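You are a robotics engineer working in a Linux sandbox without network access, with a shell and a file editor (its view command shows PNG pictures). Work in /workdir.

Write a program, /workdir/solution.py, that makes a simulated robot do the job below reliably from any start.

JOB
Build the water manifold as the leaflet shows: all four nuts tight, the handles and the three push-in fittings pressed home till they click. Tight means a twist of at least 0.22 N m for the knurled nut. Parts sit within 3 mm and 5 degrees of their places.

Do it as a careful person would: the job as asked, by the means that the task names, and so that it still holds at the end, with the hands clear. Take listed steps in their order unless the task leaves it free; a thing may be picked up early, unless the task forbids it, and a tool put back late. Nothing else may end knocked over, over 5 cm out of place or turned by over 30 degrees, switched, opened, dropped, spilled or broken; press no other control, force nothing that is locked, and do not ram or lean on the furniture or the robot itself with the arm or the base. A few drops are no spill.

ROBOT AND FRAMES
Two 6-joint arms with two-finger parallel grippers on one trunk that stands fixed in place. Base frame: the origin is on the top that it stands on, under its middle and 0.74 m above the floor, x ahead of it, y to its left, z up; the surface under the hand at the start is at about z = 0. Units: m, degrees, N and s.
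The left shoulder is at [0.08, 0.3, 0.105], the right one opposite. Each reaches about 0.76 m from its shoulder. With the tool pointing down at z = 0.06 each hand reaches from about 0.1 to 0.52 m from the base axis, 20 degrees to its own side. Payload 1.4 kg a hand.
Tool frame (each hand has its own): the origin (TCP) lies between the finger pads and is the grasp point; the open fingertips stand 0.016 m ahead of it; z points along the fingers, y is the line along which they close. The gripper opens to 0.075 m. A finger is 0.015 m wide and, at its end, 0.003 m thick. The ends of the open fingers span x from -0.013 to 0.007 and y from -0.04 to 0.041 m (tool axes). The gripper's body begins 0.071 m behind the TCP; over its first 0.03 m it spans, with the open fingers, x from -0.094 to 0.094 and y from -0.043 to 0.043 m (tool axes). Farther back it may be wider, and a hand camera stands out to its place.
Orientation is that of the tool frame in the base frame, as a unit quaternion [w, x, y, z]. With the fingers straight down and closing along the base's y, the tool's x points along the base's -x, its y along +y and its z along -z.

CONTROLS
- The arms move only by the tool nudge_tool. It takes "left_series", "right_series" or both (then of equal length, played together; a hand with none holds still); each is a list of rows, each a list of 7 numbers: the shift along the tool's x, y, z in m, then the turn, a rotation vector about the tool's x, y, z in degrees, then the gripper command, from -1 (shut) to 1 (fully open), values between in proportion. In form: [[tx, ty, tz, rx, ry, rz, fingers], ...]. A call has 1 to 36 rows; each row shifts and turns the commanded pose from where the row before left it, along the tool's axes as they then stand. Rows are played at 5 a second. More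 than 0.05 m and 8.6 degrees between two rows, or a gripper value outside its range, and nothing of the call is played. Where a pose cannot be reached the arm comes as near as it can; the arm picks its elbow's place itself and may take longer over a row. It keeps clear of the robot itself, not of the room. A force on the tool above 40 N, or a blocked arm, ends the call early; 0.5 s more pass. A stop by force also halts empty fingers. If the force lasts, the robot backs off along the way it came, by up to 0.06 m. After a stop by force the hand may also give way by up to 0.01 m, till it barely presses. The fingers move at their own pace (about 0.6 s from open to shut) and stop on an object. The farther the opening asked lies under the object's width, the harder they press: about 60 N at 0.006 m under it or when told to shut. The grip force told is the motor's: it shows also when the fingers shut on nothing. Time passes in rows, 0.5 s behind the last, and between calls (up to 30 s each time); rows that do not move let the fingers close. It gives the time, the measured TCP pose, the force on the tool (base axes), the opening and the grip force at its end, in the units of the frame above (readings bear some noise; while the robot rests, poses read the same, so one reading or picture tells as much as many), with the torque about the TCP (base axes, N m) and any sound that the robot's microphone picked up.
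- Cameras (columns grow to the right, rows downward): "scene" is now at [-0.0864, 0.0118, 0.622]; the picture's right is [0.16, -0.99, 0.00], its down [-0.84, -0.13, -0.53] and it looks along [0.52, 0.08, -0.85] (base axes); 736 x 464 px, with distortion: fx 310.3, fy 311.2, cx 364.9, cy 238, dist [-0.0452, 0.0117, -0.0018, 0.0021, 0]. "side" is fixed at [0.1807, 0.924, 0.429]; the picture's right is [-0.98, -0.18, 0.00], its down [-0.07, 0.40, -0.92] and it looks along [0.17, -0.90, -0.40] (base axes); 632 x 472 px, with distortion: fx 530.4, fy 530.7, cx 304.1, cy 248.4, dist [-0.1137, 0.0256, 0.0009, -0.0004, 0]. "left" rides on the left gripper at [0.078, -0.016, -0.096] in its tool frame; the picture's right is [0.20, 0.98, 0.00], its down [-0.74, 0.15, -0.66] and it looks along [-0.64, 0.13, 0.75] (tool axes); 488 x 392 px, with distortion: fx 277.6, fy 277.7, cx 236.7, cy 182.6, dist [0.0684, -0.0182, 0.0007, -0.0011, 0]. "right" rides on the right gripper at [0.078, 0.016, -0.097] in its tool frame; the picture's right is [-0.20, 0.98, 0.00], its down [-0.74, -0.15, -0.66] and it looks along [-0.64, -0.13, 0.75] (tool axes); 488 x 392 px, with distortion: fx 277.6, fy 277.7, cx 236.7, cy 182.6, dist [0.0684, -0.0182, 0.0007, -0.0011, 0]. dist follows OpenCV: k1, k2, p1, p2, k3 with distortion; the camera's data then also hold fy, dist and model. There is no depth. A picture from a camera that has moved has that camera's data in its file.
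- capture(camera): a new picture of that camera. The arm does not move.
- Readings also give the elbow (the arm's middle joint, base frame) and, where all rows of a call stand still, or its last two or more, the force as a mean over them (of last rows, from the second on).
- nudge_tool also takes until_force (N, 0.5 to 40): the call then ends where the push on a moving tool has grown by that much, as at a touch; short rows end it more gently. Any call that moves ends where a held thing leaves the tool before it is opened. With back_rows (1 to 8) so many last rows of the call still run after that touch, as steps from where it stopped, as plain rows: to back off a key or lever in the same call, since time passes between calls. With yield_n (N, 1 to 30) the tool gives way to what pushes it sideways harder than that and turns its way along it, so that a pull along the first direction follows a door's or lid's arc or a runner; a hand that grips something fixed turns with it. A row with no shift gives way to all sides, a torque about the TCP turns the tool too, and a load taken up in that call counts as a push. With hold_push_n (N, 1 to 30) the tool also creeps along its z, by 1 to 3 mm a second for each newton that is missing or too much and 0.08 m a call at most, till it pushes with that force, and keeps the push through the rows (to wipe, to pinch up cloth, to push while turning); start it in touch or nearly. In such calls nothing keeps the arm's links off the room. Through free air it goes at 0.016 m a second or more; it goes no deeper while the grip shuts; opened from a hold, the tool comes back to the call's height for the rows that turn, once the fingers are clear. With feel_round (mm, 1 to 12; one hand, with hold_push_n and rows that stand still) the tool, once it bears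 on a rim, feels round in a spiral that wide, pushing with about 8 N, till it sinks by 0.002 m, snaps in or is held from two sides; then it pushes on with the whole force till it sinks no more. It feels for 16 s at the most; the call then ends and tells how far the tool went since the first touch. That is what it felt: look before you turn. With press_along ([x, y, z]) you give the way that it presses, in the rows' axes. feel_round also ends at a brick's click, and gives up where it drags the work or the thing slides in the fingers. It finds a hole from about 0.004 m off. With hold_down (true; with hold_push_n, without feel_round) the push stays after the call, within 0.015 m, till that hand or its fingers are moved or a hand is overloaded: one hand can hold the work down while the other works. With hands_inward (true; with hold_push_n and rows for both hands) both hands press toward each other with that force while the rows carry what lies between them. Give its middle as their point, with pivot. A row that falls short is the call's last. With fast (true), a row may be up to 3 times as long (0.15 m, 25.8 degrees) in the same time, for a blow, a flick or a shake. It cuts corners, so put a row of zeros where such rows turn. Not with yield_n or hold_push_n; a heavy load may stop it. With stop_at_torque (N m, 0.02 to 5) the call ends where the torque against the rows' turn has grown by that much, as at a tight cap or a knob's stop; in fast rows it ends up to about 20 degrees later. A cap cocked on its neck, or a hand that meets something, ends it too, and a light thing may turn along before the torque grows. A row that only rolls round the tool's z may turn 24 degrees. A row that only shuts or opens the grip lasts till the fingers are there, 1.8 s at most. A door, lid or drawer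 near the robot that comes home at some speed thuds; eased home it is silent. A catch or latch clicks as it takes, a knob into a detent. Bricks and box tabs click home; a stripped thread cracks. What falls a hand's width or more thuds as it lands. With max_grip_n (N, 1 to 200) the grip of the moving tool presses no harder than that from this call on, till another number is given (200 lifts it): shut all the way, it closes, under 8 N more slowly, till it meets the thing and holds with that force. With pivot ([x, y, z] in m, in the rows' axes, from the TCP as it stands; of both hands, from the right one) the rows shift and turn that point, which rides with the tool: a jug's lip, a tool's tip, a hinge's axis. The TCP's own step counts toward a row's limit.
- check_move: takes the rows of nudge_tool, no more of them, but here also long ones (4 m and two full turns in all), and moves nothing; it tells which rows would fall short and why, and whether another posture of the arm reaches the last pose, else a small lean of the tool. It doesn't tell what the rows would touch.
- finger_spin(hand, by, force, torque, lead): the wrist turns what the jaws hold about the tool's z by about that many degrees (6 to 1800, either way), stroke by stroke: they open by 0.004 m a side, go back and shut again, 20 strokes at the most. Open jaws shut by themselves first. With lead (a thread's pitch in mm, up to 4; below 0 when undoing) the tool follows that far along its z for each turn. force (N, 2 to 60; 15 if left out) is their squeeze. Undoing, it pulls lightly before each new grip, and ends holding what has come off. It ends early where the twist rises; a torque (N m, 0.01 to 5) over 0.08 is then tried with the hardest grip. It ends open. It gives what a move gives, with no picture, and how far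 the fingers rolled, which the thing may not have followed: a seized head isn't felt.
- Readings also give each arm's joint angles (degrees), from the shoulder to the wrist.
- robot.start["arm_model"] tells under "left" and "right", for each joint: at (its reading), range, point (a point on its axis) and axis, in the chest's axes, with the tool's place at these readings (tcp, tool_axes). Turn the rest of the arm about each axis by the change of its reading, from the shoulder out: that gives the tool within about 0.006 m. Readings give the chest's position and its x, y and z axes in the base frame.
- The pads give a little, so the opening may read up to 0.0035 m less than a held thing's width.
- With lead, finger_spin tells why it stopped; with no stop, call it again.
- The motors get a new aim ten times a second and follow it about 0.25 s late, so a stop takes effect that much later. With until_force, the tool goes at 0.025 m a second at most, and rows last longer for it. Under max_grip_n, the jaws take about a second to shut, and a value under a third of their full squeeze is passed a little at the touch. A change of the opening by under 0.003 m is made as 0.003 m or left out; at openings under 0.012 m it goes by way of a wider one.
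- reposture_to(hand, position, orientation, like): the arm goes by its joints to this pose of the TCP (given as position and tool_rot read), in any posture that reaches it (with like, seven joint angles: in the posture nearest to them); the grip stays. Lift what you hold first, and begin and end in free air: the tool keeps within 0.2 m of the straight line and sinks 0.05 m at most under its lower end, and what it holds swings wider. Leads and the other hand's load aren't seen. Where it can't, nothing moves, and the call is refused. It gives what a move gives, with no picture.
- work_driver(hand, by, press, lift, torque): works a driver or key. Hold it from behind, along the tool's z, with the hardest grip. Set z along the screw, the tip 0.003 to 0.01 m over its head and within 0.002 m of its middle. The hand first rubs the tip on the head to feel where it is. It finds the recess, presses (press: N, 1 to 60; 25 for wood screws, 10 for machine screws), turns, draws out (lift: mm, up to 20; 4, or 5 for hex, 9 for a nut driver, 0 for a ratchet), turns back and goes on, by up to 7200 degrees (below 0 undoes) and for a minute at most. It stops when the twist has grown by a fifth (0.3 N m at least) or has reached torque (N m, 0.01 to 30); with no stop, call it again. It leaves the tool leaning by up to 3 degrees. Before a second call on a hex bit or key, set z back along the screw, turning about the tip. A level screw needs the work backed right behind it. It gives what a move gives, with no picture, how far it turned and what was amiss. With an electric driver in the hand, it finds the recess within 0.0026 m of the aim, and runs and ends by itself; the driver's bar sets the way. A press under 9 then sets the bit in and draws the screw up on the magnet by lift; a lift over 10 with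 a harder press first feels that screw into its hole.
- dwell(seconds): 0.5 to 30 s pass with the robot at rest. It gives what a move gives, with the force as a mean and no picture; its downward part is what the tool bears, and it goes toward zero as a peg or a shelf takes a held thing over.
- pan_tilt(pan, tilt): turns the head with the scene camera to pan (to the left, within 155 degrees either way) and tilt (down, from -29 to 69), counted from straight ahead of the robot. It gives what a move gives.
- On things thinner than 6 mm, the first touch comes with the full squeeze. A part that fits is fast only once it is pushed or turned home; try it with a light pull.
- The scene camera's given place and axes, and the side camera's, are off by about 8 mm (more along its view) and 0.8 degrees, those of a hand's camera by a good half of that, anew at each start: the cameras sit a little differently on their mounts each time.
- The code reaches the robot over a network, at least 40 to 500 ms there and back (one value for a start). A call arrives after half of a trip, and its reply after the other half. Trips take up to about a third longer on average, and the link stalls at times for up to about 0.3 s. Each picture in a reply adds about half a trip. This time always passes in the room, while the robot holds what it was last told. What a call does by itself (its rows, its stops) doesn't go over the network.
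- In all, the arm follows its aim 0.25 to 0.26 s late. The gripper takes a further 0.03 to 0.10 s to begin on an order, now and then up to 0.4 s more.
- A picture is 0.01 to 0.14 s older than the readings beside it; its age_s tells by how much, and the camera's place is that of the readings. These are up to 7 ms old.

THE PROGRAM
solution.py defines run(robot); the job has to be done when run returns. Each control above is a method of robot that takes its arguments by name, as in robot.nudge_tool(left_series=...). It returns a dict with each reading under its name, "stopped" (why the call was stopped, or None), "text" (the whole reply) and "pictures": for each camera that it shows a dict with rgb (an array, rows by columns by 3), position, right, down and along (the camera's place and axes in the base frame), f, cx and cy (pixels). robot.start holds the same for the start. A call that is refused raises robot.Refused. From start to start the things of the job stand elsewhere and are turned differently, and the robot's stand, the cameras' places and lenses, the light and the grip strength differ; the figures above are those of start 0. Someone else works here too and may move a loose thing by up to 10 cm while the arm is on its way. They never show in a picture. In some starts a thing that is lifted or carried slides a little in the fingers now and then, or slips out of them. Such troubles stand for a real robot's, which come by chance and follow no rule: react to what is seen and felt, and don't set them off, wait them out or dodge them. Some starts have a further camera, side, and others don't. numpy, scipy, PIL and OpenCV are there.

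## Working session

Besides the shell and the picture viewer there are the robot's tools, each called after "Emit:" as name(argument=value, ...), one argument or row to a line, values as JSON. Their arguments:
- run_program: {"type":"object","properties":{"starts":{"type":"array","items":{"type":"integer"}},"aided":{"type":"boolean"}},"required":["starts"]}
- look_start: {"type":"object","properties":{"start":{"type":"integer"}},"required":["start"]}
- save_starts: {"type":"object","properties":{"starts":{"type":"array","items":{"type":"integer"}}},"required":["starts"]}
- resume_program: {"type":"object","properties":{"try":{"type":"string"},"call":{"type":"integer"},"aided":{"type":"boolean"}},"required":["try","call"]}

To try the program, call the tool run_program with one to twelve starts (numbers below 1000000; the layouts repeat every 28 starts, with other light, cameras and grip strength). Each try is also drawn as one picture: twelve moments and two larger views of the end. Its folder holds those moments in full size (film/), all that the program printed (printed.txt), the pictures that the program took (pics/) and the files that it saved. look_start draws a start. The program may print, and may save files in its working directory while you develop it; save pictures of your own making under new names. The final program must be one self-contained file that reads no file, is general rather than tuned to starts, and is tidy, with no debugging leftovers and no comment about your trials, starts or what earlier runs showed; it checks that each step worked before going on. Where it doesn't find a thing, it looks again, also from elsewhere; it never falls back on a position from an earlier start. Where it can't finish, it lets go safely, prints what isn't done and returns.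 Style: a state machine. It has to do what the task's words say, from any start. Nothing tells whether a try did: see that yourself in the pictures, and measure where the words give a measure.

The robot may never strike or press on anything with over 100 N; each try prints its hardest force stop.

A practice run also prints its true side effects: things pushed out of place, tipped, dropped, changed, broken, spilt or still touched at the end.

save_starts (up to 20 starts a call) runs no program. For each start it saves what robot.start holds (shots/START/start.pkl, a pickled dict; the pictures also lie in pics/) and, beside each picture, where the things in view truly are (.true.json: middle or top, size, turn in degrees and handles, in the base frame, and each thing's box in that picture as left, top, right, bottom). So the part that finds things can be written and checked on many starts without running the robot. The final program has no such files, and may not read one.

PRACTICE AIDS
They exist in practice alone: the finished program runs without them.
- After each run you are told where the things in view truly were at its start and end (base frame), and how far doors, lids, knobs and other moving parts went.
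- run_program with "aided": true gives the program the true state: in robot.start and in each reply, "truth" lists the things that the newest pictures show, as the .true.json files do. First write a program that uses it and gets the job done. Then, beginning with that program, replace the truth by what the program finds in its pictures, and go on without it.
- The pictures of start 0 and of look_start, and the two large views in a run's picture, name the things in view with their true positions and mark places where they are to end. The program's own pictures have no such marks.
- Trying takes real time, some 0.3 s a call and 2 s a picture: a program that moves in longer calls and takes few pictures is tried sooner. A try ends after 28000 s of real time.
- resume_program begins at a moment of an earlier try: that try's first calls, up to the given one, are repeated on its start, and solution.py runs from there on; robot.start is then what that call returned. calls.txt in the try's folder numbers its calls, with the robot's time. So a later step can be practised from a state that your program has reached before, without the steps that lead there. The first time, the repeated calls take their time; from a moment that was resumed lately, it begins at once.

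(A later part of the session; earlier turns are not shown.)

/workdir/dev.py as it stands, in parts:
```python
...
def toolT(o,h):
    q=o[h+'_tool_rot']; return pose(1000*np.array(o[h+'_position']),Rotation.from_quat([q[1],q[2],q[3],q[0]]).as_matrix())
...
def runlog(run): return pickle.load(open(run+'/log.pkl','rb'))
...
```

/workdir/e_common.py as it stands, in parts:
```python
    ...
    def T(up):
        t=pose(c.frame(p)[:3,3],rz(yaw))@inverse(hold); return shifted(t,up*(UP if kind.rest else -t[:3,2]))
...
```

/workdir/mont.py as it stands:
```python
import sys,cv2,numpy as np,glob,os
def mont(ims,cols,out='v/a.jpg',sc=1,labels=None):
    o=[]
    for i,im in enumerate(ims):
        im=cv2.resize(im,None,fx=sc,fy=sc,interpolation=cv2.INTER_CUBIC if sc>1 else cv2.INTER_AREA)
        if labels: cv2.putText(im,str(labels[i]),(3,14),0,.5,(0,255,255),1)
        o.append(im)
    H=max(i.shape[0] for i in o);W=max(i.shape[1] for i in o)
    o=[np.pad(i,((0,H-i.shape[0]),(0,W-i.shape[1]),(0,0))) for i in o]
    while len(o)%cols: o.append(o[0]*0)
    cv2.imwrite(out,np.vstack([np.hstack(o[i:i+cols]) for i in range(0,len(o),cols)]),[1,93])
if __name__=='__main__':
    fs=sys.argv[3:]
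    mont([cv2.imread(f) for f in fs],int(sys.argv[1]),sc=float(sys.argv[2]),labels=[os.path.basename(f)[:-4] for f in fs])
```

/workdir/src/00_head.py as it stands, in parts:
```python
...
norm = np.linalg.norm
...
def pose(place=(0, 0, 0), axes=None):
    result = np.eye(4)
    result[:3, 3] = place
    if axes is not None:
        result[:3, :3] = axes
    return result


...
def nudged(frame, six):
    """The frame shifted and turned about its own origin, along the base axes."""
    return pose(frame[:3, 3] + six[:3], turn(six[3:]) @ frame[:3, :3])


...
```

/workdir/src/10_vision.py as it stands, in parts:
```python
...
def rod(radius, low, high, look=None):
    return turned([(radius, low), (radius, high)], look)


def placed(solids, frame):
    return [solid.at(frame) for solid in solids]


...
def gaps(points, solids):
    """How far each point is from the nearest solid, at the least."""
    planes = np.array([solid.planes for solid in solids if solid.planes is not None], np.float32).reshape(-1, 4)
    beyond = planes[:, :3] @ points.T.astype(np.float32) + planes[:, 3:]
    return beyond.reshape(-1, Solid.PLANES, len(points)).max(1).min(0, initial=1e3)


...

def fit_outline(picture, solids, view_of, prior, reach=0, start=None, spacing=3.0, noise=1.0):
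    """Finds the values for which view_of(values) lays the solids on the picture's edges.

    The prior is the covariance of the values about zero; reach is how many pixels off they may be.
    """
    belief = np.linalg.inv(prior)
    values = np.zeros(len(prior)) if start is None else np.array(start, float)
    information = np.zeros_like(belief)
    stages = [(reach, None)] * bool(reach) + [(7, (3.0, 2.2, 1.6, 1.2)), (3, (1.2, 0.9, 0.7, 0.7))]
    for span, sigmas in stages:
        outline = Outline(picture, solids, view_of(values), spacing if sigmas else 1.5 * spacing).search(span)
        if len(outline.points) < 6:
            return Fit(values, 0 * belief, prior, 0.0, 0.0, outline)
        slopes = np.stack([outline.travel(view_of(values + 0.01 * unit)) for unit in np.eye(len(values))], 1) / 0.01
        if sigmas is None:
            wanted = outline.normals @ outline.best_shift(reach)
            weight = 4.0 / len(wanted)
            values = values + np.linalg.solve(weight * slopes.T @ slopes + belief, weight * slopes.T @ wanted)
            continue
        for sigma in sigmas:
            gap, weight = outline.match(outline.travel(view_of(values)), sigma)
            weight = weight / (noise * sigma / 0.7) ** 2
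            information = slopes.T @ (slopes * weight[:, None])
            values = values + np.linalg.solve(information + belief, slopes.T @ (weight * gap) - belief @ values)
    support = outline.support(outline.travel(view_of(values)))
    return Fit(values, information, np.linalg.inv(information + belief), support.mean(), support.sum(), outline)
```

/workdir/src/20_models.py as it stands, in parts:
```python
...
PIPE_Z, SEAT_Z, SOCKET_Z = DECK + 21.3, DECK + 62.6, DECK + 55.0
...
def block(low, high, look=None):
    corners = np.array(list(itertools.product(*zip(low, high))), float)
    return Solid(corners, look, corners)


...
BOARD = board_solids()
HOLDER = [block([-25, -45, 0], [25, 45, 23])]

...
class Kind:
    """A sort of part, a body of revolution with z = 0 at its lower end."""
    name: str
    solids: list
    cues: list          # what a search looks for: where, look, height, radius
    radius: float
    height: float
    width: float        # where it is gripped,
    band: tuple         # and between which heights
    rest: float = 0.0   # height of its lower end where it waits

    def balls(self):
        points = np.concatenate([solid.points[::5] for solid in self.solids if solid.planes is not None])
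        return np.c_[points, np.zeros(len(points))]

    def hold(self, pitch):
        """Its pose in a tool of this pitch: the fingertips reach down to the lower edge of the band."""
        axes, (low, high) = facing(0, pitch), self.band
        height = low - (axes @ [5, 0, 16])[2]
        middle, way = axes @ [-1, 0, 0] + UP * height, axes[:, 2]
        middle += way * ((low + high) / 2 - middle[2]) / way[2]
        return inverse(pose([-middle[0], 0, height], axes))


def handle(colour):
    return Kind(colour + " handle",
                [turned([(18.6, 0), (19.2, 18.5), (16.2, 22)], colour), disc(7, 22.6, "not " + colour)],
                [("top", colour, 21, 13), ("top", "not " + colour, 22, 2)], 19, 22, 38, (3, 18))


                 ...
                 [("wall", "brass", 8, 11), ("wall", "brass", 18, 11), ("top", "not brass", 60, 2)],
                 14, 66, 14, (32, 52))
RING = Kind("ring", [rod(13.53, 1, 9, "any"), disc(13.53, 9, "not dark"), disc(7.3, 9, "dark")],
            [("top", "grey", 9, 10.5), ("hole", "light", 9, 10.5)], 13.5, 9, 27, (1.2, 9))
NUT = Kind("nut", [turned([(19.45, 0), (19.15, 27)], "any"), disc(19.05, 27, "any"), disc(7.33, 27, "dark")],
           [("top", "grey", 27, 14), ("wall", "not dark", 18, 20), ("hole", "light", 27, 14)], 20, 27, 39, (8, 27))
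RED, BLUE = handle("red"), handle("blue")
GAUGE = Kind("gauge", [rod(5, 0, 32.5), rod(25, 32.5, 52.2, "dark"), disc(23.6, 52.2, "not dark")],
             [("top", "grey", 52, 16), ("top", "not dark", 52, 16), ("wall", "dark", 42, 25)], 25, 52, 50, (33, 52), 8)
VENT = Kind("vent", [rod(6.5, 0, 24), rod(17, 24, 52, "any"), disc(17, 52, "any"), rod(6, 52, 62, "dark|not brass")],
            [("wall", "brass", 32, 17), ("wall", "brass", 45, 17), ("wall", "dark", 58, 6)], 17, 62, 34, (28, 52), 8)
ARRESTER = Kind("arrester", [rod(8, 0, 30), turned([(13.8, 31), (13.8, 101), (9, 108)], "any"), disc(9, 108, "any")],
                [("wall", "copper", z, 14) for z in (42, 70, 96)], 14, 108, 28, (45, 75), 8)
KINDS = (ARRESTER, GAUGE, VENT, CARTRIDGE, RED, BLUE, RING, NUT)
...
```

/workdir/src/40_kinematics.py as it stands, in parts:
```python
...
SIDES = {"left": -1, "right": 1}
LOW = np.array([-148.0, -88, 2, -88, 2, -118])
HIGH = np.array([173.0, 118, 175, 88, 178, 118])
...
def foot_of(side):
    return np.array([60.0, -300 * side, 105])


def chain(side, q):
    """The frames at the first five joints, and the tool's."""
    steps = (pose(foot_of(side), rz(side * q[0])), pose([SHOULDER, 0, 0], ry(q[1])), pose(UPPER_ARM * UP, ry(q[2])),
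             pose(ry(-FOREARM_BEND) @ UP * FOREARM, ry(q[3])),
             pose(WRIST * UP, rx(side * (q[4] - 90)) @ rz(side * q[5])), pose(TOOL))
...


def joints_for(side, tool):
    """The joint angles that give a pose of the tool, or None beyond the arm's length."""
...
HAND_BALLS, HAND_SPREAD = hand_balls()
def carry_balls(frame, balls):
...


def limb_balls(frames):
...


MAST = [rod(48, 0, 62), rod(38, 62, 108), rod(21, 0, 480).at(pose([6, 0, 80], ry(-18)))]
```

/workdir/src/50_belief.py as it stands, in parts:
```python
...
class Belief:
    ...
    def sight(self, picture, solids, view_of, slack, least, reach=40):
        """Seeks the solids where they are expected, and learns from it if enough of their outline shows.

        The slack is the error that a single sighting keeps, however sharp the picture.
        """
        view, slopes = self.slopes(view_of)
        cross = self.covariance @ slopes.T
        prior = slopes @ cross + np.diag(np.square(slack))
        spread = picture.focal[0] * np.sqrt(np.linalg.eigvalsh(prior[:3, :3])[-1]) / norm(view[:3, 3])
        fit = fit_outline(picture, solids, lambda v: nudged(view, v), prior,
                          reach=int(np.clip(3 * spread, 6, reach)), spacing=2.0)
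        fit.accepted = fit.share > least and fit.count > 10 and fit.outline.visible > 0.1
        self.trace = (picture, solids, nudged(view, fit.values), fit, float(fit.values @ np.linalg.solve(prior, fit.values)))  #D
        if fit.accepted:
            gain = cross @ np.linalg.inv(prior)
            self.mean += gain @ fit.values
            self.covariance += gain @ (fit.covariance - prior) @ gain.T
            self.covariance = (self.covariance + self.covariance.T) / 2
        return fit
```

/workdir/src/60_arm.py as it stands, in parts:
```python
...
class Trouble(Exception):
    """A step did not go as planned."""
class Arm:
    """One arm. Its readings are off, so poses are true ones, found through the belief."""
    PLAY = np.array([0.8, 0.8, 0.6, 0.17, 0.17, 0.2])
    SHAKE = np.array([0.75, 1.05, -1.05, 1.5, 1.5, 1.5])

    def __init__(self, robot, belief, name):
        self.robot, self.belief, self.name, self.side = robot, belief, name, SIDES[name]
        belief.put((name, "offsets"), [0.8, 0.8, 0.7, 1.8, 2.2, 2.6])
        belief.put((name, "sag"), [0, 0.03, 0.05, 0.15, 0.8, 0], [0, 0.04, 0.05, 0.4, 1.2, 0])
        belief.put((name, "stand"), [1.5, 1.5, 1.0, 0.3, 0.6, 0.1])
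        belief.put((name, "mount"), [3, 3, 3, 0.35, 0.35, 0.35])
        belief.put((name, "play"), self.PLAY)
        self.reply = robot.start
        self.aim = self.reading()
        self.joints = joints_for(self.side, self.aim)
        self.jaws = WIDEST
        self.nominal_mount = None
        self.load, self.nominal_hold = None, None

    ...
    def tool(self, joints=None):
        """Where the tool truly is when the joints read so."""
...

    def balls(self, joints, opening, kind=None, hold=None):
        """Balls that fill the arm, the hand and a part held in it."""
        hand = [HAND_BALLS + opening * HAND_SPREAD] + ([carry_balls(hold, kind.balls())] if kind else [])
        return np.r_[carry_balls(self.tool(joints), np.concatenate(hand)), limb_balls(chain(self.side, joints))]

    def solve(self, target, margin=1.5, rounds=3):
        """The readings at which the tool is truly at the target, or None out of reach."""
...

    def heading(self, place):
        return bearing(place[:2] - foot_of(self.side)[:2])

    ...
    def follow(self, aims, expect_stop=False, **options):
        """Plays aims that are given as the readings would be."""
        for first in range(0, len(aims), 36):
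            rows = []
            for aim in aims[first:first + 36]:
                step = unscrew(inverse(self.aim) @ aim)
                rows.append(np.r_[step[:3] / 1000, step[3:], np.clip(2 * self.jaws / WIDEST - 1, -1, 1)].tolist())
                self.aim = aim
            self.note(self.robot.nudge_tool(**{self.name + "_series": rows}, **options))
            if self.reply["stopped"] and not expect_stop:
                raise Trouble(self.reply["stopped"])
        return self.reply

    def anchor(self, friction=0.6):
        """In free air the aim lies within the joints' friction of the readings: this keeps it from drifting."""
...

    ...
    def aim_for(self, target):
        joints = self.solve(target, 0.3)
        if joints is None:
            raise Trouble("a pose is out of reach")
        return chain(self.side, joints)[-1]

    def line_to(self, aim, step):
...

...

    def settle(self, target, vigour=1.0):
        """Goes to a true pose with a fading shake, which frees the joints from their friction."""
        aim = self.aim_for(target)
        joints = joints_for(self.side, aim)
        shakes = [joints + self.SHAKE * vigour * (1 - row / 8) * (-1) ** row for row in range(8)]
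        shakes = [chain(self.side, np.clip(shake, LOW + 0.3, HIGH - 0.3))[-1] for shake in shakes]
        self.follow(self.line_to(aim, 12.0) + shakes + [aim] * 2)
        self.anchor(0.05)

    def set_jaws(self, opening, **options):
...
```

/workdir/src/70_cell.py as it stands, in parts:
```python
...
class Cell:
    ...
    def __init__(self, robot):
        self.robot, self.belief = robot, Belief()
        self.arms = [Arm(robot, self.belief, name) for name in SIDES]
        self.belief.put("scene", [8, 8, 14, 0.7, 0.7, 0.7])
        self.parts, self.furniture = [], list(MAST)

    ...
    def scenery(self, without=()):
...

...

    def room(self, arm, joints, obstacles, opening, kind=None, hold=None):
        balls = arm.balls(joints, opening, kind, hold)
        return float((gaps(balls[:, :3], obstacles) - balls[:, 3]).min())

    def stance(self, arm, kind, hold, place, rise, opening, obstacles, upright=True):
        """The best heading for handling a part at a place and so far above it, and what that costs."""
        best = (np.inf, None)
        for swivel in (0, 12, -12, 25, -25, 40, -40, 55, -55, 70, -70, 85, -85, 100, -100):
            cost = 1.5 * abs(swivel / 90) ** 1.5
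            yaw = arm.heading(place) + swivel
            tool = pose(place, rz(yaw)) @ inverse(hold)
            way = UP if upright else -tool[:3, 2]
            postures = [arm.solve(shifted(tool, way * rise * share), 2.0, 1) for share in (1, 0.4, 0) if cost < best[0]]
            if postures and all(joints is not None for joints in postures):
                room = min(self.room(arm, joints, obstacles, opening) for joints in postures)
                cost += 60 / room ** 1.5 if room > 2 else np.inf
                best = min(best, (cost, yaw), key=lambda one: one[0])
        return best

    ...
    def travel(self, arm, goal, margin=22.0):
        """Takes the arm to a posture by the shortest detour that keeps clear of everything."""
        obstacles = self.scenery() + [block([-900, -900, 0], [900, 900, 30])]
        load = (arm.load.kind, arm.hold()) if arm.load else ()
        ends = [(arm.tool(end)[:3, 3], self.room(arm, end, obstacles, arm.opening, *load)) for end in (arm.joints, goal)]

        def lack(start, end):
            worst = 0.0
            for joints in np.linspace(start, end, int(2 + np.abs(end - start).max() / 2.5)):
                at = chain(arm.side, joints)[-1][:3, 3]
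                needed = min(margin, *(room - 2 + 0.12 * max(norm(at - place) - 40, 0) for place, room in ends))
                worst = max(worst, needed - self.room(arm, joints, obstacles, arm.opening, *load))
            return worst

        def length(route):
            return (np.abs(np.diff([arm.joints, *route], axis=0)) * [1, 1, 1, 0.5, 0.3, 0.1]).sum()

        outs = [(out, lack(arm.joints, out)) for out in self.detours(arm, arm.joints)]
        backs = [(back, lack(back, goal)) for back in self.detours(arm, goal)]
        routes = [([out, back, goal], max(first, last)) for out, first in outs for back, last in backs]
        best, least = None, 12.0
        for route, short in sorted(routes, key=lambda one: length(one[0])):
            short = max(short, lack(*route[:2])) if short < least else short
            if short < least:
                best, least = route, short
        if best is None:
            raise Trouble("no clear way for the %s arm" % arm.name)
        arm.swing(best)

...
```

```bash
cd /workdir && python3 - <<'E'
import re
def sub(f,a,b,n=1):
    s=open(f).read(); assert s.count(a)>=1,(f,a); open(f,'w').write(s.replace(a,b) if n==0 else s.replace(a,b,n))
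f='src/50_belief.py'
sub(f,'''        fit = fit_outline(picture, solids, lambda v: nudged(view, v), prior,
                          reach=int(np.clip(3 * spread, 6, reach)), spacing=2.0)
''','''        fits = [fit_outline(picture, solids, lambda v: nudged(view, v), prior, int(np.clip(3 * spread, 6, reach)),
                            start, spacing=2.0) for start in first_guesses(prior)]
        fit = max(fits, key=lambda one: one.share)
''')
f='src/10_vision.py'
sub(f,'''def fit_outline(''','''def first_guesses(prior):
    """Starting points for fitting a pose, spread over the turns that are too uncertain for a single fit."""
    spreads, axes = np.linalg.eigh(prior[3:, 3:])
    steps = (prior[:, 3:] @ axes / np.sqrt(spreads))[:, spreads > 1.5 ** 2]
    return [steps @ counts for counts in itertools.product((0, -1.4, 1.4), repeat=steps.shape[1])]


def fit_outline(''')
f='src/20_models.py'
sub(f,"HOLDER = [block([-25, -45, 0], [25, 45, 23])]","HOLDER = [rod(42, 0, 23)]\nSTEM_Z = SEAT_Z + 42")
sub(f,'''    rest: float = 0.0   # height of its lower end where it waits
''','''    entry: float        # height of its lower end where it meets its guide on the board,
    home: float         # where it is home,
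    rest: float = 0.0   # and where it waits
''')
sub(f,"19, 22, 38, (3, 18))","19, 22, 38, (3, 18),\n                STEM_Z, STEM_Z - 12.5)")
sub(f,"14, 66, 14, (32, 52))","14, 66, 14, (32, 52), SEAT_Z, STEM_Z - 66)")
sub(f,"13.5, 9, 27, (1.2, 9))","13.5, 9, 27, (1.2, 9), STEM_Z, SEAT_Z + 3.5)")
sub(f," 20, 27, 39, (8, 27))","\n           20, 27, 40, (8, 27), STEM_Z, SEAT_Z - 0.5)")
sub(f," 25, 52, 50, (33, 52), 8)","\n             25, 52, 50, (33, 52), SOCKET_Z, SOCKET_Z - 17, 7)")
sub(f," 17, 62, 34, (28, 52), 8)","\n            17, 62, 34, (28, 52), SOCKET_Z, SOCKET_Z - 17, 7)")
sub(f," 14, 108, 28, (45, 75), 8)","\n                14, 108, 28, (45, 75), SOCKET_Z, SOCKET_Z - 17, 7)")
f='src/40_kinematics.py'
sub(f,"MAST = [","BASE = [rod(48, 0, 150), block([-42, -105, 0], [42, 105, 20])]\nMAST = [")
f='src/60_arm.py'
sub(f,'''    SHAKE = np.array([0.75, 1.05, -1.05, 1.5, 1.5, 1.5])
''','''    SHAKE = np.array([0.75, 1.05, -1.05, 1.5, 1.5, 1.5])
    STIFFNESS = np.array([80, 80, 80, 10, 10, 10])      # N m for each radian
''')
sub(f,'''        self.reply = robot.start
''','''        self.base = placed(BASE, pose(foot_of(self.side) * [1, 1, 0]))
        self.reply = robot.start
''')
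sub(f,'''    def balls(self, joints, opening, kind=None, hold=None):
        """Balls that fill the arm, the hand and a part held in it."""
        hand = [HAND_BALLS + opening * HAND_SPREAD] + ([carry_balls(hold, kind.balls())] if kind else [])
        return np.r_[carry_balls(self.tool(joints), np.concatenate(hand)), limb_balls(chain(self.side, joints))]
''','''    def room(self, joints, obstacles, opening, load=None):
        """How far the arm, the hand and a part held in it stay from the obstacles."""
        hand = [HAND_BALLS + opening * HAND_SPREAD] + ([carry_balls(self.hold(), load.kind.balls())] if load else [])
        hand = carry_balls(self.tool(joints), np.concatenate(hand))
        pairs = (np.r_[hand, limb_balls(chain(self.side, joints))], obstacles), (hand, self.base)
        return min(float((gaps(balls[:, :3], solids) - balls[:, 3]).min()) for balls, solids in pairs)
''')
sub(f,'''    def heading(self''','''    def posture(self, target):
        joints = self.solve(target, 0.3)
        if joints is None:
            raise Trouble("a pose is out of reach")
        return joints

    def heading(self''')
sub(f,'''        joints = self.solve(target, 0.3)
        if joints is None:
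            raise Trouble("a pose is out of reach")
        return chain(self.side, joints)[-1]
''','''        return self.aim_at(self.posture(target))

    def aim_at(self, joints):
        return chain(self.side, np.clip(joints, LOW + 0.3, HIGH - 0.3))[-1]
''')
sub(f,'''        shakes = [joints + self.SHAKE * vigour * (1 - row / 8) * (-1) ** row for row in range(8)]
        shakes = [chain(self.side, np.clip(shake, LOW + 0.3, HIGH - 0.3))[-1] for shake in shakes]
''','''        shakes = [self.aim_at(joints + self.SHAKE * vigour * (1 - row / 8) * (-1) ** row) for row in range(8)]
''')
sub(f,'''    def settle(self, target, vigour=1.0):''','''    def settle(self, target, vigour=1.0, free=True):''')
sub(f,'''        self.anchor(0.05)
''','''        if free:
            self.anchor(0.05)

    def bear(self, joints, force):
        """Bears down with a force (N) on what holds the arm at these joints. Each joint is aimed beyond its
        place by its share of the load, which keeps the tool from tilting."""
        height = chain(self.side, joints)[-1][2, 3]
        levers = np.degrees([chain(self.side, joints + 0.01 * unit)[-1][2, 3] - height for unit in np.eye(6)]) / 10
        self.follow(self.line_to(self.aim_at(joints - np.degrees(force * levers / self.STIFFNESS)), 4.0))
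''')
sub(f,'''            if self.reply["stopped"] and not expect_stop:
                raise Trouble(self.reply["stopped"])
        return self.reply
''','''            if "out of reach" in self.reply["text"]:
                raise Trouble("the %s arm fell short of its aim" % self.name)
            if self.reply["stopped"]:
                if expect_stop:
                    break
                raise Trouble(self.reply["stopped"])
        return self.reply
''')
f='src/70_cell.py'
sub(f,'''    def room(self, arm, joints, obstacles, opening, kind=None, hold=None):
        balls = arm.balls(joints, opening, kind, hold)
        return float((gaps(balls[:, :3], obstacles) - balls[:, 3]).min())

''','''    def obstacles(self, arm, without=()):
        """What an arm has to keep clear of while the other one is parked."""
        other = pose(foot_of(-arm.side) * [1, 1, 0])
        holders = [solid for place in self.holders.values() for solid in placed(HOLDER, place)]
        return self.scenery(without) + holders + placed(BASE + [rod(60, 0, 420)], other)

''')
sub(f,"self.room(arm, joints, obstacles, opening)","arm.room(joints, obstacles, opening)")
sub(f,'''        obstacles = self.scenery() + [block([-900, -900, 0], [900, 900, 30])]
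        load = (arm.load.kind, arm.hold()) if arm.load else ()
''','''        obstacles = self.obstacles(arm) + [block([-900, -900, 0], [900, 900, 30])]
''')
sub(f,"self.room(arm, end, obstacles, arm.opening, *load)","arm.room(end, obstacles, arm.opening, arm.load)")
sub(f,"self.room(arm, joints, obstacles, arm.opening, *load)","arm.room(joints, obstacles, arm.opening, arm.load)")
sub(f,"self.parts, self.furniture = [], list(MAST)","self.parts, self.furniture, self.holders = [], list(MAST), {}")
open('ed.py','w').write('''def sub(f,a,b,n=1):
    import glob
    f=glob.glob('/workdir/src/%s*.py'%f)[0] if f[:2].isdigit() else f
    s=open(f).read(); assert s.count(a)>=1,(f,a); assert n==0 or s.count(a)==1,('many',f,a); open(f,'w').write(s.replace(a,b))
''')
E
grep -h -A3 "out of reach" runs/00[789]*/say.txt runs/00[789]*/printed.txt 2>/dev/null | head -8 | cut -c1-400
```

```text
[61]   >> nudge_tool left hand out of reach, approached as far as the arm can: row 3 (row 3: the arm would meet the robot's body; short by 0.004 m and 0.0 degrees)
[62]   see ring ok 0.81 n151 vis1.00 m0 [ 0.2 -0.1  0.3  0.  -0.1 -0.2]
[63]   >> nudge_tool left hand out of reach, approached as far as the arm can: row 1 (row 1: the arm would meet the robot's body; short by 0.009 m and 0.0 degrees)
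[63] grasp err [-3.2  1.1 17.6 -0.   0.  -0. ] [122.2 152.5   0. ]
[64] gripped low [120.7 151.5  -1. ] tilt [-0.1  0.1] lag [ 0.2  0.2 -1.  -0.  -0.1 -0.1] F [0.2, -1.7, 0.9] T [-0.01, -0.01, 0.0] open 0.00 37.00
[65]   see load ok 0.86 n137 vis0.85 m4 [ 2.2  0.9  0.5 -0.8  0.8  0.6]
--
[129]   >> nudge_tool right hand out of reach, approached as far as the arm can: row 9 (row 9: the arm would meet the robot's body; short by 0.001 m and 5.0 degrees)
```

```bash
cd /workdir && cat > t.py <<'E'
from dev import *
L=runlog('runs/009_start9')['log']
for i,h in ((60,'left'),(62,'left'),(128,'right')):
    n,k,o=L[i]; T=toolT(o,h); s=SIDES[h]; print(T[:3,3],joints_for(s,T),T[:3,2])
    b=carry_balls(T,HAND_BALLS); d=norm(b[:,:2]-foot_of(s)[:2],axis=1)-b[:,3]; j=d.argmin(); print(d[j],b[j],HAND_BALLS[j], (gaps(b[:,:3],placed(BASE,pose(foot_of(s)*[1,1,0])))-b[:,3]).min())
E
python3 t.py; grep -B3 -A3 "^\[129\]" runs/009_start9/say.txt | cut -c1-200
```

```text
[120.7 154.6  37.3] [ 66.965 -24.142 142.662  50.936  92.71   11.68 ] [ 0.115 -0.15  -0.982]
34.79284651316305 [ 73.266 248.901 125.308  18.   ] [  86.   16. -106.   18.] -11.273193359375
[120.7 154.7  37.3] [ 66.952 -24.167 142.676  50.947  92.708  11.667] [ 0.115 -0.15  -0.982]
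34.696061217118604 [ 73.266 249.001 125.308  18.   ] [  86.   16. -106.   18.] -11.369796752929688Traceback (most recent call last):
  File "/workdir/t.py", line 4, in <module>
    n,k,o=L[i]; T=toolT(o,h); s=SIDES[h]; print(T[:3,3],joints_for(s,T),T[:3,2])
          ~^^^
IndexError: list index out of range
```

```bash
cd /workdir && grep -l "row 9: the arm" runs/*/*.txt; R=$(dirname $(grep -l "row 9: the arm" runs/*/*.txt|head -1)); cat > t.py <<E
from dev import *
L=runlog('$R')['log']
for i,h in ((126,'right'),(128,'right'),):
    n,k,o=L[i]; T=toolT(o,h); s=SIDES[h]; print(T[:3,3],joints_for(s,T),T[:3,2])
    b=carry_balls(T,HAND_BALLS); d=norm(b[:,:2]-foot_of(s)[:2],axis=1)-b[:,3]; j=d.argmin(); print(d[j],b[j],HAND_BALLS[j], (gaps(b[:,:3],placed(BASE,pose(foot_of(s)*[1,1,0])))-b[:,3]).min())
E
python3 t.py
```

```text
runs/008_start3/printed.txt
[ 222.7 -317.6   54.6] [ -7.042 -22.204 137.483  55.872  94.38   20.245] [ 0.143 -0.095 -0.985]
49.278173400758234 [ 124.977 -282.555  144.656   18.   ] [  86.  -16. -106.   18.] 3.213726043701172
[ 219.2 -318.5   53.5] [ -5.912 -22.325 137.866  55.62   92.155   5.548] [ 0.149 -0.053 -0.987]
40.10316225395499 [ 116.944 -311.549  145.061   18.   ] [  86.  -16. -106.   18.] -6.07183837890625
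```

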